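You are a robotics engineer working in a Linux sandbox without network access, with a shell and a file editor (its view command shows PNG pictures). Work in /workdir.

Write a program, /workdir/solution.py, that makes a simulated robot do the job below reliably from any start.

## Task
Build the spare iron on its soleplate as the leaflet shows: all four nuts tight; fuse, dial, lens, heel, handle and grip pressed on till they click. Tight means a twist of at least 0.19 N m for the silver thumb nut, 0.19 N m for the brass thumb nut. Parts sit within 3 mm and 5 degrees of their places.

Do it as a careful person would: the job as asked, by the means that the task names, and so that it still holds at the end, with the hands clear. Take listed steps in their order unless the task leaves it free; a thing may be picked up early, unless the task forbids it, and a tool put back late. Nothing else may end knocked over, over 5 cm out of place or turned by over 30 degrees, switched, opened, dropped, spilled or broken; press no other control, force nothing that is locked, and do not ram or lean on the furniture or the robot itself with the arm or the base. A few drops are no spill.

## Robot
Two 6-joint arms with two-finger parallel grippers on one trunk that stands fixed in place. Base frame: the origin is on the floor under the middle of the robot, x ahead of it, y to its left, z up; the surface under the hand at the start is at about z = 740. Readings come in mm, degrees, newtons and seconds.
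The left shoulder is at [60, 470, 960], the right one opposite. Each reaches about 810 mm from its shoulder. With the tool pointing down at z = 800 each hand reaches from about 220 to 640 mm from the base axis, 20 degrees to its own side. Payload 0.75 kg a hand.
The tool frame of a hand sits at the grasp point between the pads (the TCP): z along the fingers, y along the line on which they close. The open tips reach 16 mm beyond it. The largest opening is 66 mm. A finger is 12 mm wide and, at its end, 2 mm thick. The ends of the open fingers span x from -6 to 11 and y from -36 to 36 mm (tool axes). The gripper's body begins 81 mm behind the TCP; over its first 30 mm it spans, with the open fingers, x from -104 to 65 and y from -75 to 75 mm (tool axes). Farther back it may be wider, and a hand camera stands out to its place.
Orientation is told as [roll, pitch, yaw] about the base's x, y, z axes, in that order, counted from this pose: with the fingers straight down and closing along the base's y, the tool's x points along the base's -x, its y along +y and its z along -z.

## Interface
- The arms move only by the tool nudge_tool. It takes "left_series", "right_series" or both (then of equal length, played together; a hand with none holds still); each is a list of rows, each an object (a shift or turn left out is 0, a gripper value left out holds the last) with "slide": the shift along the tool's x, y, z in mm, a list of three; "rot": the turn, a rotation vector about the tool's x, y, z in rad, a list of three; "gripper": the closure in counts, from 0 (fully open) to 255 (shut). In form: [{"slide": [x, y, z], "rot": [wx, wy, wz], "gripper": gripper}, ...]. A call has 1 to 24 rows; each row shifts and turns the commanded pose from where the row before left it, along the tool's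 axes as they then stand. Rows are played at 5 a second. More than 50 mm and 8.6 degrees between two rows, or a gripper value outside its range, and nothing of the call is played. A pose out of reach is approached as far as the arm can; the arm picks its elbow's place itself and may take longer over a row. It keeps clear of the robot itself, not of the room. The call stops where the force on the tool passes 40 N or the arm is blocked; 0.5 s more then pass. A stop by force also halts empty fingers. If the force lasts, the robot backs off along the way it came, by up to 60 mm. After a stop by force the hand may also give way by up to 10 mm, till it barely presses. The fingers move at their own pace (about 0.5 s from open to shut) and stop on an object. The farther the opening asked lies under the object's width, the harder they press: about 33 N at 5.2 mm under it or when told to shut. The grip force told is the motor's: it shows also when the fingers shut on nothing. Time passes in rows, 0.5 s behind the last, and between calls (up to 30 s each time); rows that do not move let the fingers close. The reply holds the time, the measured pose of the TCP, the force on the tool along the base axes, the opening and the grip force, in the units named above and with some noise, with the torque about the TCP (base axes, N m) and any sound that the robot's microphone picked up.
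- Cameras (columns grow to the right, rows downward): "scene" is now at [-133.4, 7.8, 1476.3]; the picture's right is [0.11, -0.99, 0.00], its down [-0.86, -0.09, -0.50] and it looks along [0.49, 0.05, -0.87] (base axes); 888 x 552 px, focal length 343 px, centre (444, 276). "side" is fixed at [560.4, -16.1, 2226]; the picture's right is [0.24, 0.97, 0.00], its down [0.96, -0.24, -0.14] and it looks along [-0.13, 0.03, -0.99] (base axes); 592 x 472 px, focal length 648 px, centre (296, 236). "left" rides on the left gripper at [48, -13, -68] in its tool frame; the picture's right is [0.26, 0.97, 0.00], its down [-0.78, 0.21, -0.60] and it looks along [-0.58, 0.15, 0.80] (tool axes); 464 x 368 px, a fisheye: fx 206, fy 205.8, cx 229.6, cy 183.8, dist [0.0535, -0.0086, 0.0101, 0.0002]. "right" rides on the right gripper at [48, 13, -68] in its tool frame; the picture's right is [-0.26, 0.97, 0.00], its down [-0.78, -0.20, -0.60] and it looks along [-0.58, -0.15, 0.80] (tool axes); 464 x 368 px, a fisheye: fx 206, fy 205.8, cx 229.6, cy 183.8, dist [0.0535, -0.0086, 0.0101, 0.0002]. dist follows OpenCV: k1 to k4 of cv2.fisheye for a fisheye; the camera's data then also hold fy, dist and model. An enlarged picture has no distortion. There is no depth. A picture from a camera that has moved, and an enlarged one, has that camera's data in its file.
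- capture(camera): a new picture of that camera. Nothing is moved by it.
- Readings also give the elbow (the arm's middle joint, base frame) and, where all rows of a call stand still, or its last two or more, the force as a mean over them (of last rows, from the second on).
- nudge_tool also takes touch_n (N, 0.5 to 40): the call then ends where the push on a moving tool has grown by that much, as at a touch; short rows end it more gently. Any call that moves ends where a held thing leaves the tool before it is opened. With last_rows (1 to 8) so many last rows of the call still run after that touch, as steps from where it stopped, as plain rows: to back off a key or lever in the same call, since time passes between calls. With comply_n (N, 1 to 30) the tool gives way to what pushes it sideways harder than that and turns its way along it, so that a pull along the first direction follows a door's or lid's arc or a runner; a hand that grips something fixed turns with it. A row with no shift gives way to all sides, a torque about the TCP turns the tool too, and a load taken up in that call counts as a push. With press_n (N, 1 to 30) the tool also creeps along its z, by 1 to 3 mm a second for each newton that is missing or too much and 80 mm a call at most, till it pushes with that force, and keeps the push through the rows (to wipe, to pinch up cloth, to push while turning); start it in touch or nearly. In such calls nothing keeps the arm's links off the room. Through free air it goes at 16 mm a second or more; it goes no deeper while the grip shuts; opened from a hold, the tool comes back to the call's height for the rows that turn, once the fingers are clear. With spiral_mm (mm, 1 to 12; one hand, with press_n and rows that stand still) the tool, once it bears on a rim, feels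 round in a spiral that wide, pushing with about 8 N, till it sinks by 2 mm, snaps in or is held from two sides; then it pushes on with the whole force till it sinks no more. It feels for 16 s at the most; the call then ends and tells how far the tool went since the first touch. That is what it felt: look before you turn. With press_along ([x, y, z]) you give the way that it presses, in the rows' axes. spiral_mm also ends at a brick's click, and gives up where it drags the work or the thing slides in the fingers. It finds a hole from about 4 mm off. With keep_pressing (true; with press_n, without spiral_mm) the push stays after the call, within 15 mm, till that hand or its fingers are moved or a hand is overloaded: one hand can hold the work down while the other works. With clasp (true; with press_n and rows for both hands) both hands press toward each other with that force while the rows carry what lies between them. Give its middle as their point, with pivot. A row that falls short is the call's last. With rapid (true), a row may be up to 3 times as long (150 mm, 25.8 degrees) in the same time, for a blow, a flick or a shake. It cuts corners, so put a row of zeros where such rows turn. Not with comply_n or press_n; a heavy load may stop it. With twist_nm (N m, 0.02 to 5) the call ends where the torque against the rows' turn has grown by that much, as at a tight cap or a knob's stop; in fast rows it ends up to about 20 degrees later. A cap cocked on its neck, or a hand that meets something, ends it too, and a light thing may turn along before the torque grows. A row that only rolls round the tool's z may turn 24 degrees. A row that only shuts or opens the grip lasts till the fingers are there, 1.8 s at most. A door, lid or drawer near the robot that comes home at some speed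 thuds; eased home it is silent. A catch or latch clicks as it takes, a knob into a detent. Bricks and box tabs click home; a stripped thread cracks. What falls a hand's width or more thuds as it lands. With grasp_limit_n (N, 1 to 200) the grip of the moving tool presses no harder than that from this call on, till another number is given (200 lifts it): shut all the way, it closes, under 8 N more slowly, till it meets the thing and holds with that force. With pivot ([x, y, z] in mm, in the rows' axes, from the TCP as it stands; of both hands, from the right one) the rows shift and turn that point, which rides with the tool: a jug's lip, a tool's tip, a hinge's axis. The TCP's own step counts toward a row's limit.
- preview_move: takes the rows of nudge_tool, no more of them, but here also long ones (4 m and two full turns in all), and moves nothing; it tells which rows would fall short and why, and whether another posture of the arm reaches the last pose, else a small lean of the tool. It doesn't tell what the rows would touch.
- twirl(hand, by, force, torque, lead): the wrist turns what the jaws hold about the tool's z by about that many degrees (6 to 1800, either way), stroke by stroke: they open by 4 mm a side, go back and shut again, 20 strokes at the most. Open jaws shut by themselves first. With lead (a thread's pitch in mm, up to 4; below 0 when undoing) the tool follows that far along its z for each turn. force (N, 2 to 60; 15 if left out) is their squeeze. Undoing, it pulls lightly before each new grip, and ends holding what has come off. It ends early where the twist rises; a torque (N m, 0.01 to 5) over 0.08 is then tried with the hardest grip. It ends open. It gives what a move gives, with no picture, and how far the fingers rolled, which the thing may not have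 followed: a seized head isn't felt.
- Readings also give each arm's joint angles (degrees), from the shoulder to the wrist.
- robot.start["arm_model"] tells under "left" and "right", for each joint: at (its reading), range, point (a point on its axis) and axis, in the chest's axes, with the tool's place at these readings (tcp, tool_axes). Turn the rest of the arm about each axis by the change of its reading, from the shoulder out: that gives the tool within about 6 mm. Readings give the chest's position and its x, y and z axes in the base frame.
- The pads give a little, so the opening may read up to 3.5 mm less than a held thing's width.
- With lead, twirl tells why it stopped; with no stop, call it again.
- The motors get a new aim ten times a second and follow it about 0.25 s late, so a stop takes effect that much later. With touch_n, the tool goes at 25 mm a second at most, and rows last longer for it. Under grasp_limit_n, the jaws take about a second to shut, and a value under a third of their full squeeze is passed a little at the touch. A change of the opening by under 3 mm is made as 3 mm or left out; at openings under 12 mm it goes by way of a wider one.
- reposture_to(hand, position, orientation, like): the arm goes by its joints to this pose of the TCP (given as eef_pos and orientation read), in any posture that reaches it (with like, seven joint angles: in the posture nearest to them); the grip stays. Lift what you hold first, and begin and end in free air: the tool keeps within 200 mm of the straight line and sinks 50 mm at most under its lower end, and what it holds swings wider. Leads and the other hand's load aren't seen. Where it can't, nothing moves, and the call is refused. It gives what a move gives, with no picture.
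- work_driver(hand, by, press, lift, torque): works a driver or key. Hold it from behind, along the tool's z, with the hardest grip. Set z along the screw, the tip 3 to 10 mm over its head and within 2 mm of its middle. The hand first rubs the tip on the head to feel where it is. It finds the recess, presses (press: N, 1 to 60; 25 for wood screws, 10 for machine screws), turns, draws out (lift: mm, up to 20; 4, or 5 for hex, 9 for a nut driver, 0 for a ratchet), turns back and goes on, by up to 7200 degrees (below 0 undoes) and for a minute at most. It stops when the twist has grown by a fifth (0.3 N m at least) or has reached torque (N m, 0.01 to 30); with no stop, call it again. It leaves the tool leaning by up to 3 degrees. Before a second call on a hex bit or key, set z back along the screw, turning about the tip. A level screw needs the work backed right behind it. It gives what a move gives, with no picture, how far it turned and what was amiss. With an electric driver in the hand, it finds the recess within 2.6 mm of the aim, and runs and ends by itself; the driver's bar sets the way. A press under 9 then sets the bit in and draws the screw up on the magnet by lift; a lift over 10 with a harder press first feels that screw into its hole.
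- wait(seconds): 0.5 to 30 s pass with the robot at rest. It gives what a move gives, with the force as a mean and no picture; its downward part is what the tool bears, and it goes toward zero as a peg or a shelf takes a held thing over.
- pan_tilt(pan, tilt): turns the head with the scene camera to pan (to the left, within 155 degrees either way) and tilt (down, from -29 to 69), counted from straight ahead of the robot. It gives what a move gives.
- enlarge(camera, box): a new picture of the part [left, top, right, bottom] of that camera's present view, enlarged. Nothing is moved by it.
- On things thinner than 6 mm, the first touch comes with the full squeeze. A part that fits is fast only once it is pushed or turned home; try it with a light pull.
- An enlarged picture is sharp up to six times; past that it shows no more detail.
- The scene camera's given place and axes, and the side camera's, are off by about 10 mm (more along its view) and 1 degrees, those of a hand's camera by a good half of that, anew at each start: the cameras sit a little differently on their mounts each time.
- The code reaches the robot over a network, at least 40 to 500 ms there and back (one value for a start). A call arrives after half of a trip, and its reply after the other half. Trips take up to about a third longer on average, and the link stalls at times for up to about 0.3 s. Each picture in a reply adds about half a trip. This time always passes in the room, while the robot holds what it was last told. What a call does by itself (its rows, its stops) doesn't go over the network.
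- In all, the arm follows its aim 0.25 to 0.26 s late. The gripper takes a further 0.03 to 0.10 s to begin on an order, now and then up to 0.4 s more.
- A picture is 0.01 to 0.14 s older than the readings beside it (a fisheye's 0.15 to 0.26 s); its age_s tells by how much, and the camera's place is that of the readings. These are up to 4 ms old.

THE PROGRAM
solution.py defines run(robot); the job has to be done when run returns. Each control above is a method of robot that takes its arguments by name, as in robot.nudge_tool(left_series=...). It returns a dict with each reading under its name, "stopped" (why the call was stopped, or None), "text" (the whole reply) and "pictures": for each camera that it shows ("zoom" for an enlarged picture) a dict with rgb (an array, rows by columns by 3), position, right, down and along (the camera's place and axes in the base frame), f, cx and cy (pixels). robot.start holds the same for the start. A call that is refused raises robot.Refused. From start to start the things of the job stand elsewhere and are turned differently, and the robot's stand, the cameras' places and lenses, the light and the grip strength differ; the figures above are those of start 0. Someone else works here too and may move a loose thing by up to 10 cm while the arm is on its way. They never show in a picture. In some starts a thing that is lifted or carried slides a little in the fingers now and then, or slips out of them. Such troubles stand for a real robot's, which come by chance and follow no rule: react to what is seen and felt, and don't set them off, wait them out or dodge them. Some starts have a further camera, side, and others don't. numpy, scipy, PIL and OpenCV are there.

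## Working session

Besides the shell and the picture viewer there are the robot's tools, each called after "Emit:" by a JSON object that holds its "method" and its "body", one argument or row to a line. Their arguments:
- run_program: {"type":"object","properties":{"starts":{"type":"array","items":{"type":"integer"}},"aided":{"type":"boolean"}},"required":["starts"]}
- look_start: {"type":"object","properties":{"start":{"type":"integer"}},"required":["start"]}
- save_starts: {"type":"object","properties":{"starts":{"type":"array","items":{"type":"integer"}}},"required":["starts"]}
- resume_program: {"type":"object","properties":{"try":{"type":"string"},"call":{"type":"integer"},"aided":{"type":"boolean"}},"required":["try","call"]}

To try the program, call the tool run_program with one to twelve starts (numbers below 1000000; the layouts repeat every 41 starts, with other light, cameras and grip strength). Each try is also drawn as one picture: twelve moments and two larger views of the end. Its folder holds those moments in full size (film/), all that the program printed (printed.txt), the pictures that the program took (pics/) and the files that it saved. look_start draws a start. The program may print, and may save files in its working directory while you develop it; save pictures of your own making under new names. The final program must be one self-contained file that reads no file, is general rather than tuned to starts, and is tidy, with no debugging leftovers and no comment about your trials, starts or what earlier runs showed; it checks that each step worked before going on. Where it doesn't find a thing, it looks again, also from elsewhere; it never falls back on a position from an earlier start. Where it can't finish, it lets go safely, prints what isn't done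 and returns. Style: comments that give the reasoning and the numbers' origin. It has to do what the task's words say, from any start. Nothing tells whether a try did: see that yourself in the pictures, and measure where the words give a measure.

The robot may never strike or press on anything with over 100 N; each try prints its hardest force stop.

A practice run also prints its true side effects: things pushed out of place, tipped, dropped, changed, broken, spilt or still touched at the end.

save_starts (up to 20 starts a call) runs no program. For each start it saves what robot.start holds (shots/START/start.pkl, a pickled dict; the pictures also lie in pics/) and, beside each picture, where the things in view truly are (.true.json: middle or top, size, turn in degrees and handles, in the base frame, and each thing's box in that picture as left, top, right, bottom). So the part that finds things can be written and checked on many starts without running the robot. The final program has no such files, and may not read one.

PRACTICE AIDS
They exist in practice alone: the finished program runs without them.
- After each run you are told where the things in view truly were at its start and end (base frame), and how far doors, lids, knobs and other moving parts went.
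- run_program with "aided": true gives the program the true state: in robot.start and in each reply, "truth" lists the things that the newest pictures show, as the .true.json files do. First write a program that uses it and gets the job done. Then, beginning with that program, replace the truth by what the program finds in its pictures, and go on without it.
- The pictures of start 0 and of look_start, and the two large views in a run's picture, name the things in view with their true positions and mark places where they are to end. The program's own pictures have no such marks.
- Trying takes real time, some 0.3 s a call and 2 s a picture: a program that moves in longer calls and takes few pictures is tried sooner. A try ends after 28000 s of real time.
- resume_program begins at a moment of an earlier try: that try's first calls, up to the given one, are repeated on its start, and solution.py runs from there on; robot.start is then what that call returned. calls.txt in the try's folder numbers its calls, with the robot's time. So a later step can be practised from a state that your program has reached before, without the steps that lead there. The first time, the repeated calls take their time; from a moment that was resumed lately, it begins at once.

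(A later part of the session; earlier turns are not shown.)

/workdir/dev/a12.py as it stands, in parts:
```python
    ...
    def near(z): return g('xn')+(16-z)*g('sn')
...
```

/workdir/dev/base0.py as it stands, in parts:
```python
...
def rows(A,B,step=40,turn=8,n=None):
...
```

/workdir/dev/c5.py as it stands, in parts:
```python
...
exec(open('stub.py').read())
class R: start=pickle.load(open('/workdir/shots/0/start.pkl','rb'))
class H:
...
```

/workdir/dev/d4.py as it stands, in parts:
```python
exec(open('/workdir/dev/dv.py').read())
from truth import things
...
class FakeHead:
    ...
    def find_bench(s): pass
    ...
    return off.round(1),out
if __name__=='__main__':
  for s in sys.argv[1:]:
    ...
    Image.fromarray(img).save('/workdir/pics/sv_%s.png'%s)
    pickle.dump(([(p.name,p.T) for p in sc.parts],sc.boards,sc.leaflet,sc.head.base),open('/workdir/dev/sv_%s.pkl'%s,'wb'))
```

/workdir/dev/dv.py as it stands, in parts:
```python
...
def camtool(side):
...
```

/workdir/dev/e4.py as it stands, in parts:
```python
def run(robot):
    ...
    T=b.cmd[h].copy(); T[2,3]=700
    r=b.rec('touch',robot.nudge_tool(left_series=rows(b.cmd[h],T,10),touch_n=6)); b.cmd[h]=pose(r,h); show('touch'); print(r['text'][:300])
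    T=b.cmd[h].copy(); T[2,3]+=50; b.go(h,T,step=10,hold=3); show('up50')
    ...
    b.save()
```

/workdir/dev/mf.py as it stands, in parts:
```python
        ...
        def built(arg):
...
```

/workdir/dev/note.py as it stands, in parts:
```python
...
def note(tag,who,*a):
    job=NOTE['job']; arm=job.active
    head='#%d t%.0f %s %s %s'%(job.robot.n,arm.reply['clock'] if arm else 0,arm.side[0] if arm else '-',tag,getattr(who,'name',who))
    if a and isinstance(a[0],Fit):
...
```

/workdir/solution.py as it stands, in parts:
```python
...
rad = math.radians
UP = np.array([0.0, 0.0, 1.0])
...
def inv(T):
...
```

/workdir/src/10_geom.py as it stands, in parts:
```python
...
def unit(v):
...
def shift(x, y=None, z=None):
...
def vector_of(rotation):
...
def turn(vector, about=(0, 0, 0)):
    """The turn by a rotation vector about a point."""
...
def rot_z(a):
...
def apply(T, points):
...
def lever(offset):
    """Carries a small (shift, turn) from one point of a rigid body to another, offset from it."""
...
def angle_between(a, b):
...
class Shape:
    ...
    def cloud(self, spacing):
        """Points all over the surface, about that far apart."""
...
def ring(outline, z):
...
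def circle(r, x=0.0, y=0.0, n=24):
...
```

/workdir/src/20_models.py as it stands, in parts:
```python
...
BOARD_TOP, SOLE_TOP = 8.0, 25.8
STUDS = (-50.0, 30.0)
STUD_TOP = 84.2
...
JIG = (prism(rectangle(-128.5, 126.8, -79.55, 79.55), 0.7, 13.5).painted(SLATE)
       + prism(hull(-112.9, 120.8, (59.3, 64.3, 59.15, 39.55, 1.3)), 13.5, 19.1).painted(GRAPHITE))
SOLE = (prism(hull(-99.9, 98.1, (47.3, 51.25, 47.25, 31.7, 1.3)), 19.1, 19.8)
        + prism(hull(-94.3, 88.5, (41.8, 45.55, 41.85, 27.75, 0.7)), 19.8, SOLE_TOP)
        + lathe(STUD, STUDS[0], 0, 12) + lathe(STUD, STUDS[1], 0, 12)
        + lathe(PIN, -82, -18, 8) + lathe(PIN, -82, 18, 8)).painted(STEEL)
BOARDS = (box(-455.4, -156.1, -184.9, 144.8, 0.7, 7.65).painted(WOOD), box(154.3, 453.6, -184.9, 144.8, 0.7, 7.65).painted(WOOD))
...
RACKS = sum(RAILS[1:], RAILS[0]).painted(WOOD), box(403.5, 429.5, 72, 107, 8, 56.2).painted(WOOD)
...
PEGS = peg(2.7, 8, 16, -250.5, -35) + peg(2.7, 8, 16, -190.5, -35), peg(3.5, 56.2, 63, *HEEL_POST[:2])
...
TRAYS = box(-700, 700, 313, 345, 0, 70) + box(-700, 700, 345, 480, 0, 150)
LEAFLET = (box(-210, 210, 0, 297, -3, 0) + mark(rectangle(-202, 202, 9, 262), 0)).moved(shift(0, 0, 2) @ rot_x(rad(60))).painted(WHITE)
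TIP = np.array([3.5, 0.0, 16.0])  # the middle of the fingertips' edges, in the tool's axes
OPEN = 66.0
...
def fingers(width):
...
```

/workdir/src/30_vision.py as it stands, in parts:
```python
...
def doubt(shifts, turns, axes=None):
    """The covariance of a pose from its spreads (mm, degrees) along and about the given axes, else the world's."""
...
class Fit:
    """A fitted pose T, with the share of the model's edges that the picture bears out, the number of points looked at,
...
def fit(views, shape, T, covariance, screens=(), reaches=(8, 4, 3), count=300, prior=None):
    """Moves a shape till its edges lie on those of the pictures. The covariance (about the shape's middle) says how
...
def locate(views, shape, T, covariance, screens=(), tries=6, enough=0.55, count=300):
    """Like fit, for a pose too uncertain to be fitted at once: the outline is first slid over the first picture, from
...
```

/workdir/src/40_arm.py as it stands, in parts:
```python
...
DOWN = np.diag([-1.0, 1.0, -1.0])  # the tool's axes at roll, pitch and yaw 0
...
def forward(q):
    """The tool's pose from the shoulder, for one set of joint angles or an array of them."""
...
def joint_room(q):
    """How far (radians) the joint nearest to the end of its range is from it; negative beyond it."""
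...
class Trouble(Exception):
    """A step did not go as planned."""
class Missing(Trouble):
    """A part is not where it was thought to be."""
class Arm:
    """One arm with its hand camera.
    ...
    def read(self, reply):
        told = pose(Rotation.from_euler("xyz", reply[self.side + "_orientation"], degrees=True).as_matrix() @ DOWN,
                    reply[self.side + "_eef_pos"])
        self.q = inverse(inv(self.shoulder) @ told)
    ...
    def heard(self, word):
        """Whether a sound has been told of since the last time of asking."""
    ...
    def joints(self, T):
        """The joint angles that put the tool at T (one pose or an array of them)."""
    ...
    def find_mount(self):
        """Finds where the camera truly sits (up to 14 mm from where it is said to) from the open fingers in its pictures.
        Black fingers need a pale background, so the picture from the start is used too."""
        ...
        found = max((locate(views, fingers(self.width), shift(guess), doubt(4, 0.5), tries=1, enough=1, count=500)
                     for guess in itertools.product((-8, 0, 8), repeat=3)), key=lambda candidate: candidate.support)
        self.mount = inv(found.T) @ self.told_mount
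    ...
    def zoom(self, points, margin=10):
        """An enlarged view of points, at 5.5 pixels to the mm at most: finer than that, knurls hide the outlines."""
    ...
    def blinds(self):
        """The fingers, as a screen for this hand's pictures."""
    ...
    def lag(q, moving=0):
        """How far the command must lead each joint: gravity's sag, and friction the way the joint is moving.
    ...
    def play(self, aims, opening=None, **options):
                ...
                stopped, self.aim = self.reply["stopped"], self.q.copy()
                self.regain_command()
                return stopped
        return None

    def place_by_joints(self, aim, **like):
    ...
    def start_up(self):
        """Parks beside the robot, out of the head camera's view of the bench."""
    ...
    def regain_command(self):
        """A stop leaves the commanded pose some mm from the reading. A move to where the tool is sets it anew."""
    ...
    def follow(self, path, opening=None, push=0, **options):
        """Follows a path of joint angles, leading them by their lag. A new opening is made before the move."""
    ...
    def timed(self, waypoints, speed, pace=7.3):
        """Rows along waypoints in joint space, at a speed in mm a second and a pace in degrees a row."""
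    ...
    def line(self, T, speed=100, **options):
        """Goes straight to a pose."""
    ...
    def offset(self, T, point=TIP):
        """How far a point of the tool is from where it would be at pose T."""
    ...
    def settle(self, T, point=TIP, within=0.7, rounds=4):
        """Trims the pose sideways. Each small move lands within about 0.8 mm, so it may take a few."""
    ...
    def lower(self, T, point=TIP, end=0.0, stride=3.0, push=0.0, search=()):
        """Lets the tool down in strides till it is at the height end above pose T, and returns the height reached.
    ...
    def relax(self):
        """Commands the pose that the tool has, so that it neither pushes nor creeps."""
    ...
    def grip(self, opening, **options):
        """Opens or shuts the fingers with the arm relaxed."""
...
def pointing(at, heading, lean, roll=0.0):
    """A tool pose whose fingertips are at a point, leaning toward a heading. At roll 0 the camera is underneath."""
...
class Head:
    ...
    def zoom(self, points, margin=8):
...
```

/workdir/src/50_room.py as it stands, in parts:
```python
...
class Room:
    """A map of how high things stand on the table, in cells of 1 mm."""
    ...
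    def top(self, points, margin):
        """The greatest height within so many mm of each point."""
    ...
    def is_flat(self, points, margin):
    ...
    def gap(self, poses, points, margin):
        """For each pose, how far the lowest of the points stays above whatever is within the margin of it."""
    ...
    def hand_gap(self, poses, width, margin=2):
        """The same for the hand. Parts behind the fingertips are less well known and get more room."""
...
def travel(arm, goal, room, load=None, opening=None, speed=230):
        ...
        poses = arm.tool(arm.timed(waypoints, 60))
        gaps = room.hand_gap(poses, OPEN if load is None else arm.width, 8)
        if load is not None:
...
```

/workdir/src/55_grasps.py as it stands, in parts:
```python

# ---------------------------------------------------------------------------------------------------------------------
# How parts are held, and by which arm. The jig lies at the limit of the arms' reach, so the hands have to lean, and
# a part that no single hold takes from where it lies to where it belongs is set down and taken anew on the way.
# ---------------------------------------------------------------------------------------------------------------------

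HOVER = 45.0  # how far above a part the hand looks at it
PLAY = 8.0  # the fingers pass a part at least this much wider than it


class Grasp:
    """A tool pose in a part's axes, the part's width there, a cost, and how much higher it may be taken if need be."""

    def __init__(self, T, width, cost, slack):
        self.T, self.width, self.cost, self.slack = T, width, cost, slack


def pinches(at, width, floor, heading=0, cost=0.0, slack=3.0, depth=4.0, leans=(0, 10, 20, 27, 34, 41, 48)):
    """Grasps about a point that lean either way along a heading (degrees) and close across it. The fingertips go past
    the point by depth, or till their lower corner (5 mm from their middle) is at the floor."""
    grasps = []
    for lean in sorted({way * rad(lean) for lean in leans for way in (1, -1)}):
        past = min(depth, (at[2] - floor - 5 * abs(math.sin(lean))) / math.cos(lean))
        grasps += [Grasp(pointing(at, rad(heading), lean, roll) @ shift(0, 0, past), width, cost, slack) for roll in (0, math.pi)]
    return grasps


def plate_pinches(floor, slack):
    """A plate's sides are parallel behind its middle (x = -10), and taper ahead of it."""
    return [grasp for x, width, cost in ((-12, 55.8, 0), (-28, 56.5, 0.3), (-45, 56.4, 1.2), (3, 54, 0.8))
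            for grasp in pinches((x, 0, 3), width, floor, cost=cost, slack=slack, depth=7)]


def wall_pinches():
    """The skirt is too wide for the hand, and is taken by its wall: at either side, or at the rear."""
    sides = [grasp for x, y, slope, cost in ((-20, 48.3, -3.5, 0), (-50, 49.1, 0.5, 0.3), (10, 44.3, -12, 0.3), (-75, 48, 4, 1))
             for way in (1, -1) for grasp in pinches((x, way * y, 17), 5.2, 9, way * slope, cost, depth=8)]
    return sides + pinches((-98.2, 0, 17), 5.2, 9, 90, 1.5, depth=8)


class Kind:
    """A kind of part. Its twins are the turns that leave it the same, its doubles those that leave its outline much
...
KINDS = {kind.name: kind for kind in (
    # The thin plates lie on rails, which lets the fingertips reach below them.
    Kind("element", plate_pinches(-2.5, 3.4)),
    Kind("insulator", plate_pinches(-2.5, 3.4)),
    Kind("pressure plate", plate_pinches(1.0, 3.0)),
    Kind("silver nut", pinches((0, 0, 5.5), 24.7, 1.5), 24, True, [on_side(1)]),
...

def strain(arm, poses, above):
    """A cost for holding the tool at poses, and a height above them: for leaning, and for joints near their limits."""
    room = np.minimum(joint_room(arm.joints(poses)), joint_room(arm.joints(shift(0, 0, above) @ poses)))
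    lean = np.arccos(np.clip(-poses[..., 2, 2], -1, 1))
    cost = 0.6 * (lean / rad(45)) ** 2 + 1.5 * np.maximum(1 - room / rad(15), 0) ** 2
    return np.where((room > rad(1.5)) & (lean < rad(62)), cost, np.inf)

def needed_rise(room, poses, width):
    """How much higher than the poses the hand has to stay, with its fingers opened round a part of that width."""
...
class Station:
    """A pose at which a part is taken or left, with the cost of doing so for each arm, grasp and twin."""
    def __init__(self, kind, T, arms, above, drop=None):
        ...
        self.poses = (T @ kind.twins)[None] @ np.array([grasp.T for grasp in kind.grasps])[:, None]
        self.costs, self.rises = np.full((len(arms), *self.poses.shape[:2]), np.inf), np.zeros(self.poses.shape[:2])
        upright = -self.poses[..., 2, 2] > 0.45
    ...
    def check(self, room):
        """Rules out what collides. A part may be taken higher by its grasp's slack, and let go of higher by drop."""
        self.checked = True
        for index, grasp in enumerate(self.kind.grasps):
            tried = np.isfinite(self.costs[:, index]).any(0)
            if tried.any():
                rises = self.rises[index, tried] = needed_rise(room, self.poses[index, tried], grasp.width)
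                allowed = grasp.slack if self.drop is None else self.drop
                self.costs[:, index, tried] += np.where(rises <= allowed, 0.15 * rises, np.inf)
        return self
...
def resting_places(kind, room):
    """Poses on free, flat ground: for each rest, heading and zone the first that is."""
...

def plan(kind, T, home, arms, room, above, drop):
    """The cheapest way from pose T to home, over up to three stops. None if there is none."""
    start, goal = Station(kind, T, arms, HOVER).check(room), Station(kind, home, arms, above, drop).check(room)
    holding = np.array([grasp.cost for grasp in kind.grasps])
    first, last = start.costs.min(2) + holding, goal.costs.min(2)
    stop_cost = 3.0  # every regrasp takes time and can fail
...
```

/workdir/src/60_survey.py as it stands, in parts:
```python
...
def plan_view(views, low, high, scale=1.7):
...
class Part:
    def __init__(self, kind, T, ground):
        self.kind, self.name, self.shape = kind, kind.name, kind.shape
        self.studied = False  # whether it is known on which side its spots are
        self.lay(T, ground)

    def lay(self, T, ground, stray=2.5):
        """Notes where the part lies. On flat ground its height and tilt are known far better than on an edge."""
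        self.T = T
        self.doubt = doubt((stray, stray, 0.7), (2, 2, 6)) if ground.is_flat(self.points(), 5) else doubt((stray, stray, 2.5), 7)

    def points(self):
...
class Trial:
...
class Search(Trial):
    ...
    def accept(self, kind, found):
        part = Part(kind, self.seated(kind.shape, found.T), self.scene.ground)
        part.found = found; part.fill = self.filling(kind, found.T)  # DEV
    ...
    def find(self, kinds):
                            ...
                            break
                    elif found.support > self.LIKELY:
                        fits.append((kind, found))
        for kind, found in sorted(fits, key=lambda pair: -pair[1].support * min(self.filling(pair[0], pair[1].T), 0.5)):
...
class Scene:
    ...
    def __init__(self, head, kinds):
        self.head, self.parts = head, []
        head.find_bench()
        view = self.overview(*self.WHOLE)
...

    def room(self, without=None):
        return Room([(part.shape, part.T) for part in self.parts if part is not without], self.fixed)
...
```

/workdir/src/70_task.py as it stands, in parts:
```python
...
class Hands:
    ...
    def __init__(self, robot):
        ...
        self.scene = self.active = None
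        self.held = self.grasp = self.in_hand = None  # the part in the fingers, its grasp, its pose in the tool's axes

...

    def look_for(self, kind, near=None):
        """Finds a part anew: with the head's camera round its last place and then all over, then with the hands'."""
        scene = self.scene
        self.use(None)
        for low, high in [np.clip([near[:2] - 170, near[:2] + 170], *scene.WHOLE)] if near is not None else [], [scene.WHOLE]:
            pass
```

```bash
cd /workdir && export OMP_NUM_THREADS=1 OPENBLAS_NUM_THREADS=1 && python3 - <<'EOF'
p='src/70_task.py'; s=open(p).read()
s=s[:s.index('    def look_for(self')]+'''    def look_for(self, kind, near=None):
        """Finds a part anew: with the head's camera round its last place and then all over, then with the hands'."""
        scene = self.scene
        self.use(None)
        spots = [np.array([x, y, 10.0]) for x in range(-480, 481, 160) for y in (-140, 20, 180)]
        areas = [scene.WHOLE]
        if near is not None:
            spots = [near * (1, 1, 0.5), *sorted(spots, key=lambda spot: np.linalg.norm(spot - near))]
            areas.insert(0, np.clip([near[:2] - 170, near[:2] + 170], *scene.WHOLE))
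        if any(not Search(scene.overview(*area), scene).find([kind]) for area in areas):
            note("found", kind, scene.parts[-1].middle(), scene.parts[-1].T[2, :3], scene.parts[-1].found.support)
            return True
        for spot in spots:
            self.use(self.arms[int(spot[0] > 0)])
            if self.view_from(spot, 240, self.outward(spot, 0, 75), 30):
                views = self.views_of(spot + ring(circle(120, n=8), 0), 0)
                if not Search(plan_view(views[:1], spot[:2] - 140, spot[:2] + 140), scene, [self.active.blinds()]).find([kind]):
                    note("found by hand", kind, scene.parts[-1].middle(), scene.parts[-1].T[2, :3], scene.parts[-1].found.support)
                    return True
        return False

    # Taking and leaving -------------------------------------------------------------------------------------------

    def pick(self, part, route):
        """Takes a part by the route's grasp. False if a closer look calls for a new plan."""
        self.use(self.arms[route.arm])
        if part.name == "fuse" and not part.studied:
            self.study(part)
            return False
        arm, grasp, room, planned = self.active, route.grasp, self.scene.room(part), part.points()
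        hover = shift(0, 0, HOVER) @ part.T @ route.twin @ grasp.T
        self.go(hover, OPEN if room.hand_gap(hover, OPEN, 5) > 5 else grasp.width + PLAY)
        if not self.examine(part):
            if not self.examine_from_about(part):
                raise Missing(f"the {part.name} is not where it was")
            self.go(hover)
        part.doubt = doubt(1.5, 3)
        if np.linalg.norm(part.points() - planned, axis=1).max() > 8:
            return False
        part.tried[route.arm, part.kind.grasps.index(grasp)] += 1
        T = part.T @ route.twin @ grasp.T
        T = shift(0, 0, min(needed_rise(room, T, grasp.width), grasp.slack)) @ T
        openings = np.minimum(grasp.width + np.array([22, 14, PLAY]), OPEN)
        opening = next((width for width in openings if room.hand_gap(T, width) > 0), openings[-1])
        above = np.clip(part.points()[:, 2].max() - apply(T, TIP)[2], 0, 25) + 8
        arm.line(shift(0, 0, above) @ T, 80, opening=opening)
        arm.settle(shift(0, 0, above - 3) @ T, within=1.2)
        short = arm.lower(T, stride=4)
        note("grasp", part, short, arm.offset(T), opening)
        if short > grasp.slack + 2:
            raise Missing(f"something is in the way of the fingers at the {part.name}")
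        arm.grip(0)
        note("width", part, arm.width, grasp.width)
        if not -5 < arm.width - grasp.width < 3:
            arm.grip(opening)
            raise Missing(f"the fingers did not shut on the {part.name}")
        # The fingers draw the part to the middle between them.
        in_hand = inv(arm.tool()) @ part.T
        self.in_hand = self.as_taken = shift(0, -apply(in_hand @ route.twin @ grasp.T, TIP)[1], 0) @ in_hand
        self.held, self.grasp = part, grasp
        self.lift(30)
        self.check_hold([arm.zoom(self.held_points())])
        return True

    def held_points(self):
        return apply(self.active.tool() @ self.in_hand, self.held.shape.points)

    def holding(self):
        return self.held is not None and self.active.width > self.grasp.width - 5

    def lift(self, least):
        """Lifts the held part straight up, clear of any peg, stud or neighbour."""
        arm, part = self.active, self.held
        height = max(least, 12 - self.scene.room(part).gap(arm.tool() @ self.in_hand, part.shape.cloud(4.0), 6))
        if height > 0 and arm.rise(height):
            raise Trouble(f"the {part.name} does not come up")

    def check_hold(self, views, firm=True):
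        """Finds how the held part sits between the fingers. It can slide and swing only along their faces."""
        arm, part = self.active, self.held
        tool = arm.tool(views[0].q)
        part.T = tool @ self.in_hand
        if not self.holding():
            raise Missing(f"the {part.name} slipped out of the fingers")
        to_middle, best = lever(part.middle() - apply(tool, TIP)), Fit(part.T)
        for slid in (2, 6):
            if best.support < 0.42:
                covariance = to_middle @ doubt((slid, 0.6, slid), (2.5, 3 * slid, 2.5), tool) @ to_middle.T
                found = locate(views, part.shape, part.T, covariance, [arm.blinds()], 2 + slid, 0.45)
                best = found if found.support > best.support + 0.04 else best
        note("hold", part, best, views)
        if best.support > 0.28:
            part.T, self.in_hand = best.T, inv(tool) @ best.T
        moved = self.in_hand @ inv(self.as_taken)
        if firm and (np.linalg.norm(apply(moved, TIP) - TIP) > 4.5 or np.linalg.norm(vector_of(moved)) > rad(15)):
            raise Trouble(f"the {part.name} has slid in the fingers")

    def best_twin(self, T, above, drop, ahead=()):
        """The twin of pose T at which the held part is best put down, or None. It may be let go of drop mm too high.
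        ahead lists turns (degrees, clockwise) that the hand had best be able to make from there."""
        arm, twins = self.active, self.held.kind.twins
        poses = T @ twins @ inv(self.in_hand)
        rises = needed_rise(self.scene.room(self.held), poses, self.grasp.width)
        costs = strain(arm, poses, above, 0) + 0.3 * rises + 0.15 * abs(arm.joints(poses) - arm.q).max(1)
        for angle in ahead:
            costs += np.minimum(strain(arm, turn(-rad(angle) * UP, T[:3, 3]) @ poses, 0, 0), 2)
        costs[rises > drop + 2] = np.inf
        return twins[costs.argmin()] if np.isfinite(costs.min()) else None

    def withdraw(self):
        """Lifts the hand straight up till it has room to open fully."""
        arm = self.active
        arm.rise(max(HOVER, 8 - self.scene.room().hand_gap(arm.tool(), OPEN, 4)))

    def release(self):
        """Opens the fingers no wider than there is room for, and lifts the hand clear."""
        arm, part, room = self.active, self.held, self.scene.room(self.held)
        part.T = arm.tool() @ self.in_hand
        openings = np.minimum(self.grasp.width + np.array([18, 12, PLAY]), OPEN)
        arm.grip(next((width for width in openings if room.hand_gap(arm.tool(), width) > -1), openings[-1]))
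        self.held = None
        self.withdraw()

    def set_down(self, T):
        """Sets the held part down at a resting place. False if the hand can't get there."""
        arm, part, twin = self.active, self.held, self.best_twin(T, HOVER, 3)
        if twin is None:
            return False
        self.go(shift(0, 0, 20) @ T @ twin @ inv(self.in_hand))
        self.check_hold(self.views_of(self.held_points()), firm=False)
        goal = T @ twin @ inv(self.in_hand)
        rise = needed_rise(self.scene.room(part), goal, self.grasp.width)
        arm.line(shift(0, 0, rise + 9) @ goal, 60)
        arm.lower(goal, end=max(rise - 1, -0.5))
        self.release()
        part.T, part.doubt = T @ twin, doubt((2, 2, 0.4), (1, 1, 5))
        part.tried[:] = 0
        return True

    def put_aside(self):
        """Sets the held part down on the nearest free ground, turned as little as may be, to be taken anew."""
        arm, part = self.active, self.held
        self.lift(0)
        here = arm.tool() @ self.in_hand
        tilts = [angle_between(here[2, :3], up) for up in (part.kind.twins @ inv(here) @ here)[:, 2, :3]]

        def effort(T):
            tilt = min(angle_between(here[2, :3], up) for up in (T @ part.kind.twins)[:, 2, :3])
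            return np.linalg.norm(T[:2, 3] - here[:2, 3]) + 300 * tilt

        if not any(self.set_down(T) for T in sorted(resting_places(part.kind, self.scene.room(part)), key=effort)):
            raise Trouble(f"there is no place to set the {part.name} down")
'''
s=s.replace("        tilts = [angle_between(here[2, :3], up) for up in (part.kind.twins @ inv(here) @ here)[:, 2, :3]]\n","")
s=s.replace("        self.held = self.grasp = self.in_hand = None  # the part in the fingers, its grasp, its pose in the tool's axes",
"        self.held = self.grasp = None  # the part in the fingers\n        self.in_hand = self.as_taken = None  # its pose in the tool's axes, now and when the fingers shut")
open(p,'w').write(s)

open('src/80_job.py','w').write('''

# ---------------------------------------------------------------------------------------------------------------------
# The job
# ---------------------------------------------------------------------------------------------------------------------

class Step:
    """A step of the leaflet. The part's origin goes to (x, 0, z). It comes in sideways above the height over, and on
    the way down meets its guide (the soleplate, unless a part is named) at the height entry. Then it rests, or is
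    screwed down a thread of some pitch, or clicks when pressed at a spot (x, y) of its own."""

    def __init__(self, name, x, z, entry, over=0.0, guide=None, pitch=None, spot=None):
        self.name, self.kind, self.home = name, KINDS[name], shift(x, 0, z)
        self.entry, self.over = entry - z, max(over, entry) - z
        self.guide, self.pitch, self.spot = guide, pitch, spot
        self.drop = 0 if pitch or spot else 4  # a part that only rests may fall the last few mm
        self.part, self.fast, self.done, self.presses = None, not (pitch or spot), False, 0

    def error(self, T):
        """How far a pose is beside home and above it, and by how many degrees it is turned from it."""
        twins = inv(self.home) @ T @ self.kind.twins
        off = twins[np.trace(twins, axis1=1, axis2=2).argmax()]
        middle = apply(off, self.kind.shape.middle) - self.kind.shape.middle
        turned = angle_between(off[:3, 2], UP) if self.kind.round else np.linalg.norm(vector_of(off))
        return np.hypot(*middle[:2]), middle[2], math.degrees(turned)


def leaflet():
    return [Step("element", 0, SOLE_TOP, STUD_TOP),
            Step("insulator", 0, 29.8, STUD_TOP),
            Step("pressure plate", 0, 33.8, STUD_TOP),
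            *(Step("silver nut", x, 41.8, STUD_TOP, pitch=1.25) for x in STUDS),
            Step("terminal block", -82, SOLE_TOP, 35.2, 45),
            Step("thermostat", -10, 41.8, 47.4, 53, "pressure plate"),
            *(Step("spacer", x, 52.8, STUD_TOP) for x in STUDS),
            Step("fuse", -82, 39.8, 45.5, guide="terminal block", spot=(0, 0)),
            Step("skirt", 0, 19.8, SOLE_TOP, STUD_TOP),
            Step("hood", 0, 44.8, 59.2, STUD_TOP),
            *(Step("brass nut", x, 73.8, STUD_TOP, pitch=1.0) for x in STUDS),
            Step("heel", -85.1, 73.8, 82.8, 115, "hood", spot=(6, 0)),
            Step("lens", 62.3, 73.8, 80.3, guide="hood", spot=(0, 0)),
            Step("dial", -10, 74.8, 82.8, 85, "thermostat", spot=(0, 0)),
            Step("handle", 0, 73.8, 84.8, 87, spot=(-10, 0)),
            Step("grip", 0, 124.0, 129.2, guide="handle", spot=(-23, 0))]


# Where to feel for a hole that was missed: on two rings, within the 1.3 mm that the narrowest chamfer catches.
SEARCH = [r * np.array([math.cos(a), math.sin(a)]) for r, n in ((1.4, 5), (2.8, 9)) for a in np.arange(n) * 2 * math.pi / n]
ROUND = np.array([rot_z(-rad(angle)) for angle in range(0, 360, 5)])  # clockwise, as a nut is done up
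NUT_OPENING = 35.0
TWIST = 0.25  # N m: above the 0.19 that is asked for, and below the 0.35 at which a nut turns in the fingers


class Job(Hands):
    def __init__(self, robot):
        super().__init__(robot)
        self.steps = leaflet()

    def build(self):
        # Large parts are looked for first: they are the surest, and the small ones may be mistaken for bits of them.
        self.prepare(sorted((step.kind for step in self.steps), key=lambda kind: (kind.shape.paints[0, 2] < 0.2, -kind.shape.radius)))
        for kind in self.scene.unseen:
            self.look_for(kind)
        for step in self.steps:
            self.do(step)

    def do(self, step):
        """Works at a step, by whatever its part's state calls for, till a look shows it done."""
        trouble = None
        for _ in range(14):
            try:
                if trouble:
                    self.recover(step, trouble)
                elif step.part is None or not step.part.fitted:
                    self.fetch(step)
                    self.put_on(step)
                elif step.pitch:
                    self.screw(step)
                else:
                    self.press(step)
                trouble = None
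                if step.part is not None and step.part.fitted and self.check(step):
                    step.done = True
                    self.scene.ground = Room([(step.part.shape, step.part.T)], self.scene.ground)
                    return
            except Trouble as raised:
                note("TROUBLE", step, raised)
                trouble = raised
        raise Trouble(f"the {step.name} could not be fitted" + (f": {trouble}" if trouble else ""))

    def recover(self, step, trouble):
        """Gets the hand free, and finds the part again if it is lost."""
        part, arm = step.part, self.active
        if self.holding():
            self.release() if part.fitted else self.put_aside()
            return
        lost = self.held is not None or isinstance(trouble, Missing)
        if self.held is not None:
            part.T, self.held = step.home if part.fitted else arm.tool() @ self.in_hand, None
        if arm is not None and self.scene.room().hand_gap(arm.tool(), OPEN, 4) < 10:
            self.withdraw()
        if lost and part is not None and not part.fitted:
            self.scene.forget(part)
            step.part = None
            self.look_for(step.kind, part.middle())

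    def check(self, step):
        """Looks whether the part is at home. What speaks against that is looked at again from another side."""
        part, seen = step.part, False
        placed, part.doubt = part.T, doubt((1.2, 1.2, 5 if step.pitch else 2), 2)
        for swings in ((), (50, 0), (-50, 20)):
            if self.examine_from_about(part, swings) if swings else self.examine(part):
                seen, (beside, above, turned) = True, step.error(part.T)
                note("check", part, beside, above, turned, step.fast)
                if beside < 2.5 and turned < 4 and above < (2 if step.fast else step.entry + 1):
                    return step.fast
                if step.spot and not step.fast and step.presses < 3 and beside < 4 and turned < 12 and above < step.entry + 1:
                    return False
        part.fitted, step.fast, step.presses = False, not (step.pitch or step.spot), 0
        if not seen:
            part.T = placed
            raise Missing(f"the {part.name} is not on its place")
        return False

    # Putting on ---------------------------------------------------------------------------------------------------

    def fetch(self, step):
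        """Takes up a part for the step, in a hold in which it can be put on."""
        for _ in range(10):
            parts = [part for part in self.scene.parts if part.kind is step.kind and not part.fitted]
            if not parts:
                step.part = None
                if not self.look_for(step.kind):
                    raise Trouble(f"the {step.name} is nowhere to be seen")
                continue
            routes = [(plan(part, step.home, self.arms, self.scene.room(part), step.over + 14, step.drop), part) for part in parts]
            route, step.part = min(routes, key=lambda pair: pair[0].cost if pair[0] else np.inf)
            note("route", step, *((route.cost, route.arm, step.kind.grasps.index(route.grasp), route.target is not None and route.target[:3, 3]) if route else ()))
            if route is None:
                raise Missing(f"no hand can get at the {step.name}")
            if self.pick(step.part, route):
                if route.target is None:
                    return
                if not self.set_down(route.target):
                    self.put_aside()
        raise Trouble(f"the {step.name} can't be got into a hold that fits it")

    def find_home(self, step, views):
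        """Where the step's part belongs, by what the views show of the thing that guides it."""
        guide = next((other for other in self.steps if other.name == step.guide), None)
        screens = [self.active.blinds(), *self.scene.screens(guide and guide.part)]
        if guide is None:
            found = fit(views, SOLE, np.eye(4), doubt((0.8, 0.8, 0.4), (0.15, 0.15, 0.3)), screens, (6, 4, 3))
            note("guide", step, found, views, SOLE)
            return found.T @ step.home if found.support > 0.3 else step.home
        found = fit(views, guide.kind.shape, guide.part.T, doubt((0.8, 0.8, 0.4), (0.15, 0.15, 0.7)),
                    [*screens, (SOLE, np.eye(4))], (6, 4, 3))
        note("guide", step, found, views, guide.kind.shape)
        # The guide is level, whatever the fit says, and of its twins the one that faces like its home counts.
        twins = (found.T if found.support > 0.3 else guide.part.T) @ guide.kind.twins
        T = twins[twins[:, 0, 0].argmax()]
        at = apply(T @ inv(guide.home), step.home[:3, 3])
        return shift(*at[:2], step.home[2, 3]) @ rot_z(0 if step.name == "dial" else math.atan2(T[1, 0], T[0, 0]))

    def put_on(self, step):
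        """Brings the held part over its place, lowers it onto its guides, starts or presses it, and lets go."""
        arm, part = self.active, self.held
        twin = self.best_twin(step.home, step.over + 14, step.drop, (45, 90, 135) if step.pitch else ())
        if twin is None:
            raise Trouble(f"the {part.name} is not held so that it can be put on")
        self.go(shift(0, 0, step.over + 14) @ step.home @ twin @ inv(self.in_hand))
        if step.over > step.entry + 20:
            self.check_hold(self.views_of(self.held_points()))
            arm.settle(shift(0, 0, step.over + 8) @ step.home @ twin @ inv(self.in_hand), within=1.5)
            arm.line(shift(0, 0, step.entry + 10) @ step.home @ twin @ inv(self.in_hand), 40)
        for _ in range(3):
            views = self.views_of(np.vstack([self.held_points(), self.held_points() - 14 * UP]))
            self.check_hold(views)
            goal = self.find_home(step, views) @ twin @ inv(self.in_hand)
            point = apply(self.in_hand @ inv(twin), (0, 0, 0))
            rise = needed_rise(self.scene.room(part), goal, self.grasp.width)
            arm.line(shift(0, 0, step.entry + 7) @ goal, 60)
            arm.settle(shift(0, 0, step.entry + 4) @ goal, point)
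            part.fitted = True
            arm.heard("click")
            if self.enter(step, goal, point, rise):
                return self.release()
            part.fitted = False
            arm.line(shift(0, 0, step.entry + 12) @ goal, 60)
        part.studied = False
        raise Trouble(f"the {part.name} does not go on")

    def enter(self, step, goal, point, rise):
        """Lowers the part to the goal, or to so far above it as the fingers must stay. False if it misses its guides."""
        arm = self.active
        if step.name == "brass nut":  # its thread begins at the stud's tip
            height = arm.lower(goal, point, step.entry - 6, 2)
        else:
            entered = max(step.entry - (2.5 if step.spot else 4), rise + 1)
            height = arm.lower(goal, point, entered - 0.8, 2.5, 7, SEARCH)
            note("entry", step, height, step.entry, arm.offset(goal, point), rise)
            if height > entered + 1:
                return False
            height = arm.lower(goal, point, rise - 0.5, 6 if step.entry > 20 else 3)
        if step.drop and height > rise + 3:
            height = arm.lower(goal, point, rise - 0.5, 3, 7, SEARCH[:5])
        note("seat", step, height, rise, arm.offset(goal, point))
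        if step.pitch:
            return self.start_thread(step, shift(0, 0, height) @ goal)
        if step.spot:
            # A push through a hold that is off to one side would tip the part; it is then pressed from above instead.
            held_at = apply(inv(self.in_hand), TIP)
            step.fast = arm.heard("click") or np.hypot(*(held_at[:2] - step.spot)) < 25 and self.push(goal, point)
        return True

    # Clicking -----------------------------------------------------------------------------------------------------

    def push(self, goal, point):
        """Pushes a point of the tool down toward the goal, harder and harder. True if something clicks."""
        arm = self.active
        for force in (12, 18, 24, 30):  # the task gives 6 to 24 N for such fits
            height = arm.offset(goal, point)[2]
            stopped = arm.step(shift(0, 0, height - 1) @ goal, force, point)
            note("push", "", force, arm.offset(goal, point), arm.force, stopped, "click" in arm.sounds)
            if arm.heard("click"):
                return True
            if stopped or height < -4:
                break
        return False

    def press(self, step):
        """Presses a part that sits on its guides home with the shut fingertips."""
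        part, room = step.part, self.scene.room()
        step.presses += 1
        spot = apply(part.T, (*step.spot, 0))
        spot[2] = room.top(spot, 1)
        poses = np.array([pointing(spot + 5 * math.sin(rad(lean)) * UP, rad(heading), rad(lean), rad(roll))
                          for lean in (0, 10, 20, 30, 40, 48) for heading in range(0, 360, 15) for roll in (0, 90, 180, 270)])
        costs = np.array([strain(arm, poses, 30) + 0.3 * (arm is not self.active) for arm in self.arms])
        reached = np.isfinite(costs).any(0)
        costs[:, reached] += np.where(room.hand_gap(shift(0, 0, 3) @ poses[reached], 0) > 0, 0, np.inf)
        if not np.isfinite(costs.min()):
            raise Trouble(f"no hand can press the {part.name}")
        side, best = np.unravel_index(costs.argmin(), costs.shape)
        self.use(self.arms[side])
        arm = self.active
        self.go(shift(0, 0, 30) @ poses[best], 0)
        self.views_of(part.points())
        arm.line(shift(0, 0, 8) @ poses[best], 60)
        arm.settle(shift(0, 0, 5) @ poses[best])
        arm.heard("click")
        arm.lower(poses[best], end=-step.entry)
        step.fast = arm.heard("click") or self.push(shift(0, 0, -step.error(part.T)[1]) @ poses[best], TIP)
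        arm.rise(HOVER)
        arm.grip(OPEN)

    # Screwing -----------------------------------------------------------------------------------------------------

    @staticmethod
    def arcs(arm, poses, room):
        """For each of the tool's poses round a nut, by how many more it can go on: half a turn at the most."""
        q = arm.joints(poses)
        good = joint_room(q) > rad(3)
        good[good] = room.hand_gap(poses[good], NUT_OPENING - 2) > -0.5
        good &= np.roll(good, -1) & (abs(np.roll(q, -1, 0) - q).max(1) < rad(13))
        return np.array([np.argmin(np.append(np.roll(good, -k)[:36], False)) for k in range(len(poses))])

    def start_thread(self, step, T):
        """Turns the nut as far as the present hold allows. True if it has caught, and stays when pulled lightly."""
        arm = self.active
        poses = step.home @ ROUND @ inv(step.home) @ T
        count = self.arcs(arm, poses, self.scene.room(step.part))[0]
        if count:
            arm.follow(arm.timed(arm.joints(poses[:count + 1]), 150), push=4)
        arm.relax()
        before = arm.tool()
        if step.name == "brass nut":
            arm.step(shift(0, 0, 5) @ before)
            note("pull", step, count * 5, apply(before @ self.in_hand, step.kind.shape.middle), arm.offset(before), arm.force)
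            arm.step(shift(0, 0, -1) @ before)
        return True

    def screw(self, step):
        """Does the nut up stroke by stroke, till the twist stops two strokes in a row with the nut seen to be down."""
        nut, room, choices = step.part, self.scene.room(step.part), []
        for arm, grasp in itertools.product(self.arms, step.kind.grasps):
            if grasp.T[0, 2] > -1e-6:  # leaning the other way is the same as half a turn further round
                counts = self.arcs(arm, step.home @ ROUND @ grasp.T, room)
                merit = counts.max() * (1 if arm is self.active else 0.8) - 8 * angle_between(grasp.T[:3, 2], -UP)
                longest = np.nonzero(counts == counts.max())[0]
                choices.append((merit - 99 * (counts.max() < 3), arm, grasp, longest[len(longest) // 2], counts.max()))
        _, arm, grasp, first, count = max(choices, key=lambda choice: choice[0])
        note("arc", step, arm.side, count * 5, math.degrees(angle_between(grasp.T[:3, 2], -UP)))
        if count < 3:
            raise Trouble(f"no hand has room to turn the {step.name}")
        poses = step.home @ np.roll(ROUND, -first, 0)[:count + 1] @ grasp.T
        height = max(step.error(nut.T)[1], 0)
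        self.use(arm)
        self.go(shift(0, 0, height + 35) @ poses[0], NUT_OPENING)
        self.views_of(nut.points())
        arm.line(shift(0, 0, height + 12) @ poses[0])
        arm.lower(poses[0], end=height, stride=4)
        for _ in range(12):
            turns, stops = self.strokes(poses, height, step.pitch)
            nut.T, nut.doubt = shift(0, 0, max(height - turns * step.pitch, 0)) @ step.home, doubt((0.7, 0.7, 2), 1.5)
            if not self.examine(nut):
                break
            sunk, height = height - step.error(nut.T)[1], max(step.error(nut.T)[1], 0)
            note("screwed", step, turns, stops, height, sunk)
            if stops == 2 or sunk < 0.3 * turns * step.pitch and height > 1:
                step.fast = stops == 2 and height < 1
                break
        self.withdraw()

    def strokes(self, poses, height, pitch):
        """Turns a nut that is so high above its seat by two turns or so, and ends with the fingers open round it.
        Returns the turns made and the number of strokes in a row that the twist has stopped."""
        arm, turns, stops = self.active, 0.0, 0
        while turns < 2 and stops < 2:
            heights = np.maximum(height - pitch * (turns + np.arange(len(poses)) / len(ROUND)), 0)
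            path = arm.joints(np.array([shift(0, 0, z) @ T for z, T in zip(heights, poses)]))
            stopped = arm.follow(arm.timed(path, 150, 11), 0, rapid=True, twist_nm=TWIST)
            reached = abs(path - arm.q).max(1).argmin()
            if stopped:
                note("stop", "", stopped[:75], reached * 5, heights[reached], arm.torque[2] * 100, arm.width, arm.heard("crack"))
            if stopped and "torque" not in stopped:
                arm.grip(NUT_OPENING)
                raise Trouble(f"the hand was stopped while turning ({stopped})")
            turns += reached / len(ROUND)
            stops = (stops + 1 if reached < 12 else 1) if stopped else 0
            back = arm.joints(shift(0, 0, heights[reached]) @ poses[max(reached, 1)::-1])
            arm.follow(arm.timed(back, 150, 13), NUT_OPENING, rapid=True)
        return turns, stops

    # Ending -------------------------------------------------------------------------------------------------------

    def finish(self):
        """Lets go of anything that is still held, and takes the hands clear."""
        if self.holding():
            self.release() if self.held.fitted else self.put_aside()
        self.use(None)


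def run(robot):
    job = Job(robot)
    for stage in (job.build, job.finish):
        try:
            stage()
        except (Trouble, robot.Refused) as trouble:
            print("Stopped:", trouble)
    left = [step.name for step in job.steps if not step.done]
    print("Not done: " + ", ".join(left) if left else "The iron is built.")
''')

p='src/60_survey.py'; s=open(p).read()
s=s.replace('''    def __init__(self, kind, T, ground):
        self.kind, self.name, self.shape = kind, kind.name, kind.shape
        self.studied = False  # whether it is known on which side its spots are
        self.lay(T, ground)

    def lay(self, T, ground, stray=2.5):
        """Notes where the part lies. On flat ground its height and tilt are known far better than on an edge."""
        self.T = T
        self.doubt = doubt((stray, stray, 0.7), (2, 2, 6)) if ground.is_flat(self.points(), 5) else doubt((stray, stray, 2.5), 7)
''','''    """A part at pose T, as seen from a place. Near an edge of the ground it may be tilted, and higher or lower along
    the line of sight."""

    def __init__(self, kind, T, ground, eye):
        self.kind, self.name, self.shape, self.T = kind, kind.name, kind.shape, T
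        self.doubt = doubt((2.5, 2.5, 0.7), (2, 2, 6))
        if not ground.is_flat(self.points(), 8):
            sight = np.append(4 * unit(eye - self.middle()), np.zeros(3))
            self.doubt = doubt((2.5, 2.5, 1), 7) + np.outer(sight, sight)
        self.fitted = False  # whether it is on its guides
        self.studied = False  # whether it is known on which side its holes are
        self.tried = np.zeros((2, len(kind.grasps)))  # how often each arm has tried each grasp, where the part lies now
''')
s=s.replace("Part(kind, self.seated(kind.shape, found.T), self.scene.ground)","Part(kind, self.seated(kind.shape, found.T), self.scene.ground, self.view.T[:3, 3])")
s=s.replace('''                    elif found.support > self.LIKELY:
                        fits.append''','''                    elif found.support > self.LIKELY and not self.scene.refuted(kind, found.T):
                        fits.append''')
s=s.replace('''        self.head, self.parts = head, []
        head.find_bench()''','''        self.head, self.parts, self.forgotten = head, [], []
        head.find_bench()''')
s=s.replace('''    def room(self, without=None):''','''    def forget(self, part):
        self.parts.remove(part)
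        self.forgotten.append(part)

    def refuted(self, kind, T):
        """Whether such a part has already been sought there in vain."""
        return any(part.kind is kind and np.linalg.norm(part.middle() - apply(T, kind.shape.middle)) < 6 for part in self.forgotten)

    def room(self, without=None):''')
open(p,'w').write(s)

p='src/55_grasps.py'; s=open(p).read()
s=s.replace('''def strain(arm, poses, above):''','''def strain(arm, poses, above, reserve=2.5):''').replace("(room > rad(1.5)) & (lean < rad(62))","(room > rad(reserve - 1)) & (lean < rad(64 - reserve))")
s=s.replace('''and a height above them: for leaning, and for joints near their limits."""''','''and a height above them: for leaning, and for joints near their limits.
    Plans keep some degrees in reserve, for the part that does not sit in the hand just as planned."""''')
s=s.replace('''        self.checked = True
        for index''','''        self.checked, itself = True, Room([(self.kind.shape, self.T)])
        for index''')
s=s.replace('''                rises = self.rises[index, tried] = needed_rise(room, self.poses[index, tried], grasp.width)
                allowed = grasp.slack if self.drop is None else self.drop
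                self.costs[:, index, tried] += np.where(rises <= allowed, 0.15 * rises, np.inf)''','''                rises = needed_rise(room, self.poses[index, tried], grasp.width)
                good = rises <= (grasp.slack if self.drop is None else self.drop)
                good &= itself.hand_gap(self.poses[index, tried], min(grasp.width + PLAY, OPEN), 0) > -3
                self.costs[:, index, tried] += np.where(good, 0.15 * rises, np.inf)''')
s=s.replace("self.costs, self.rises = np.full((len(arms), *self.poses.shape[:2]), np.inf), np.zeros(self.poses.shape[:2])","self.costs = np.full((len(arms), *self.poses.shape[:2]), np.inf)")
s=s.replace('''def plan(kind, T, home, arms, room, above, drop):
    """The cheapest way from pose T to home, over up to three stops. None if there is none."""
    start, goal = Station(kind, T, arms, HOVER)''','''def plan(part, home, arms, room, above, drop):
    """The cheapest way for a part to its home, over up to three stops. None if there is none."""
    kind = part.kind
    start, goal = Station(kind, part.T, arms, HOVER)''')
s=s.replace("first, last = start.costs.min(2) + holding, goal.costs.min(2)","first, last = start.costs.min(2) + holding + part.tried, goal.costs.min(2)")
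open(p,'w').write(s)

p='src/50_room.py'; s=open(p).read()
s=s.replace("room.hand_gap(poses, OPEN if load is None else arm.width, 8)","room.hand_gap(poses, arm.width if opening is None else opening, 8)")
open(p,'w').write(s)
p='src/40_arm.py'; s=open(p).read()
s=s.replace('''                self.regain_command()
                return stopped''','''                self.regain_command()
                if "left the tool" in stopped:
                    raise Missing("the part slipped out of the fingers")
                return stopped''')
s=s.replace("(-8, 0, 8), repeat=3","(-10, 0, 10), repeat=3").replace("(up to 14 mm from","(up to 17 mm from")
open(p,'w').write(s)
EOF
cat > dev/dry.py <<'EOF'
# kinematic dry run: perfect perception, no contacts
exec(open('/workdir/dev/dv.py').read())
import traceback
VERB=os.environ.get('V')
OUT=[]
def note(tag,who,*a):
    if a and isinstance(a[0],Fit): return
    l='t%.0f %s %s %s'%(R.clock,tag,getattr(who,'name',who),' '.join(('%.1f'%x if isinstance(x,(float,np.floating)) else str(np.round(x)) if isinstance(x,np.ndarray) else str(x)) for x in a))
    OUT.append((tag,who,a,l))
    if VERB: print(l)
class Fake:
    class Refused(Exception): pass
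    def __init__(s):
        s.start=pickle.load(open('/workdir/shots/0/start.pkl','rb')); s.clock=0; s.r=dict(s.start); s.calls=0; s.low=1
    def reply(s,a,stopped=None):
        q=a.aim-Arm.lag(a.aim,a.moving); T=a.shoulder@forward(q)
        s.r[a.side+'_eef_pos']=T[:3,3]; s.r[a.side+'_orientation']=Rotation.from_matrix(T[:3,:3]@DOWN).as_euler('xyz',degrees=True)
        s.r['stopped']=stopped; s.r['text']='click'; s.calls+=1; return dict(s.r)
    def nudge_tool(s,**k):
        side='left' if 'left_series' in k else 'right'; a=J.arms[side=='right']; rows=k[side+'_series']; s.clock+=len(rows)*.2+.8
        if 'gripper' in rows[0]:
            g=rows[0]['gripper']; s.r[side+'_width']=66*(1-g/255) if g<255 else s.width; s.clock+=.5
        return s.reply(a)
    def reposture_to(s,hand,**k):
        s.clock+=1.5; return s.reply(J.arms[hand=='right'])
_pl=Arm.place_by_joints
def pl(self,aim,**k): self.aim=aim; _pl(self,aim,**k)
Arm.place_by_joints=pl
Arm.zoom=lambda s,*a:None
_follow=Arm.follow
class DJ(Job):
    def views_of(s,*a): R.clock+=2; return []
    def examine(s,part): R.clock+=2; return True
    def check_hold(s,*a,**k): s.held.T=s.active.tool()@s.in_hand
    def find_home(s,step,views): return step.home
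    def look_for(s,*a): raise SystemError('look_for')
    def pick(s,part,route): R.width=route.grasp.width; return Job.pick(s,part,route)
    def release(s):
        p=s.held; Job.release(s)
        if p.fitted: p.T=shift(0,0,7 if s.step.pitch else 0)@s.step.home
    def strokes(s,poses,height,pitch):
        t,_=Job.strokes(s,poses,height,pitch); return t,2*(height-t*pitch<0)
    def go(s,goal,opening=None):
        arm=s.active; load=None if s.held is None else apply(s.in_hand,s.held.shape.cloud(5.0)); room=s.scene.room(s.held)
        def fol(path,*a,**k):
            P=arm.tool(np.array([blendq for i in range(len(path)-1) for blendq in np.linspace(path[i],path[i+1],4)])) if len(path)>1 else arm.tool(np.array(path))
            g=room.hand_gap(P,arm.width if opening is None else opening,2).min(); gl=99 if load is None else room.gap(P,load,2).min()
            if min(g,gl)<2: note('CLOSE',getattr(s,'step',''),float(g),float(gl))
            return _follow(arm,path,*a,**k)
        arm.follow=fol
        try: Job.go(s,goal,opening)
        finally: del arm.follow
def setup(s):
    global R,J
    R=Fake(); J=DJ(R); parts,boards,leaf,base=pickle.load(open('/workdir/dev/sv_%s.pkl'%s,'rb'))
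    sc=Scene.__new__(Scene); sc.boards=boards; sc.leaflet=leaf; sc.forgotten=[]
    sc.ground=Room([(JIG+SOLE,np.eye(4)),*zip(BOARDS+RACKS,boards*2)]); sc.fixed=Room([(TRAYS,np.eye(4)),(LEAFLET,leaf),*zip(PEGS,boards)],sc.ground)
    sc.parts=[Part(KINDS[n],T,sc.ground,np.array([0,-600,700])) for n,T in parts]; J.scene=sc
    for a in J.arms: a.start_up(); a.base=base; a.mount=camtool(a.side)
    return J
if __name__=='__main__':
  for s in sys.argv[1:]:
    J=setup(s); t0=time.time(); res=[]
    for st in J.steps:
        OUT.clear(); J.step=st
        try: J.do(st)
        except (Trouble,SystemError) as e:
            res.append('%s FAIL(%s)'%(st.name,[l for t,w,a,l in OUT if t=='TROUBLE'][:1])); J.held=None
            p=st.part or [p for p in J.scene.forgotten if p.kind is st.kind][0]; st.part=p; p.T=st.home; p.fitted=True
            if p not in J.scene.parts: J.scene.parts.append(p)
            continue
        n=sum(t=='width' for t,w,a,l in OUT); cost=[a[0] for t,w,a,l in OUT if t=='route' and a]
        x=['x%d'%n]*(n>1)+['c%.1f'%cost[-1]]*int(cost[-1]>2.2)+['%s%d/%.0f'%(a[0][0],a[1],a[2]) for t,w,a,l in OUT if t=='arc']+[l.split(None,1)[1][:70] for t,w,a,l in OUT if t in('TROUBLE','CLOSE')][:2]
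        if x: res.append(st.name[:6]+' '+' '.join(x))
    print(s,'jig',inv(J.arms[0].base)[:2,3].round(),'%.0fs %d calls cpu %.0f:'%(R.clock,R.calls,time.time()-t0),'; '.join(res),flush=True)
EOF
(python3 dev/d4.py 1 2 3 4 5 6 12 13 14 15 0 > /tmp/a.txt 2>&1 &  python3 dev/d4.py 33 37 9 39 30 7 8 10 11 20 24 > /tmp/b.txt 2>&1; wait); grep -c MISS /tmp/a.txt /tmp/b.txt; grep -i error /tmp/[ab].txt; python3 dev/dry.py 0
```

```text
/tmp/a.txt:0
/tmp/b.txt:0
0 jig [500.  34.] 1786s 697 calls cpu 10: pressu x2; silver l175/10; silver r95/34; termin x2; fuse FAIL(['t898 TROUBLE fuse no hand can get at the fuse']); brass  l180/10; brass  r105/34; heel x2 c3.0
```

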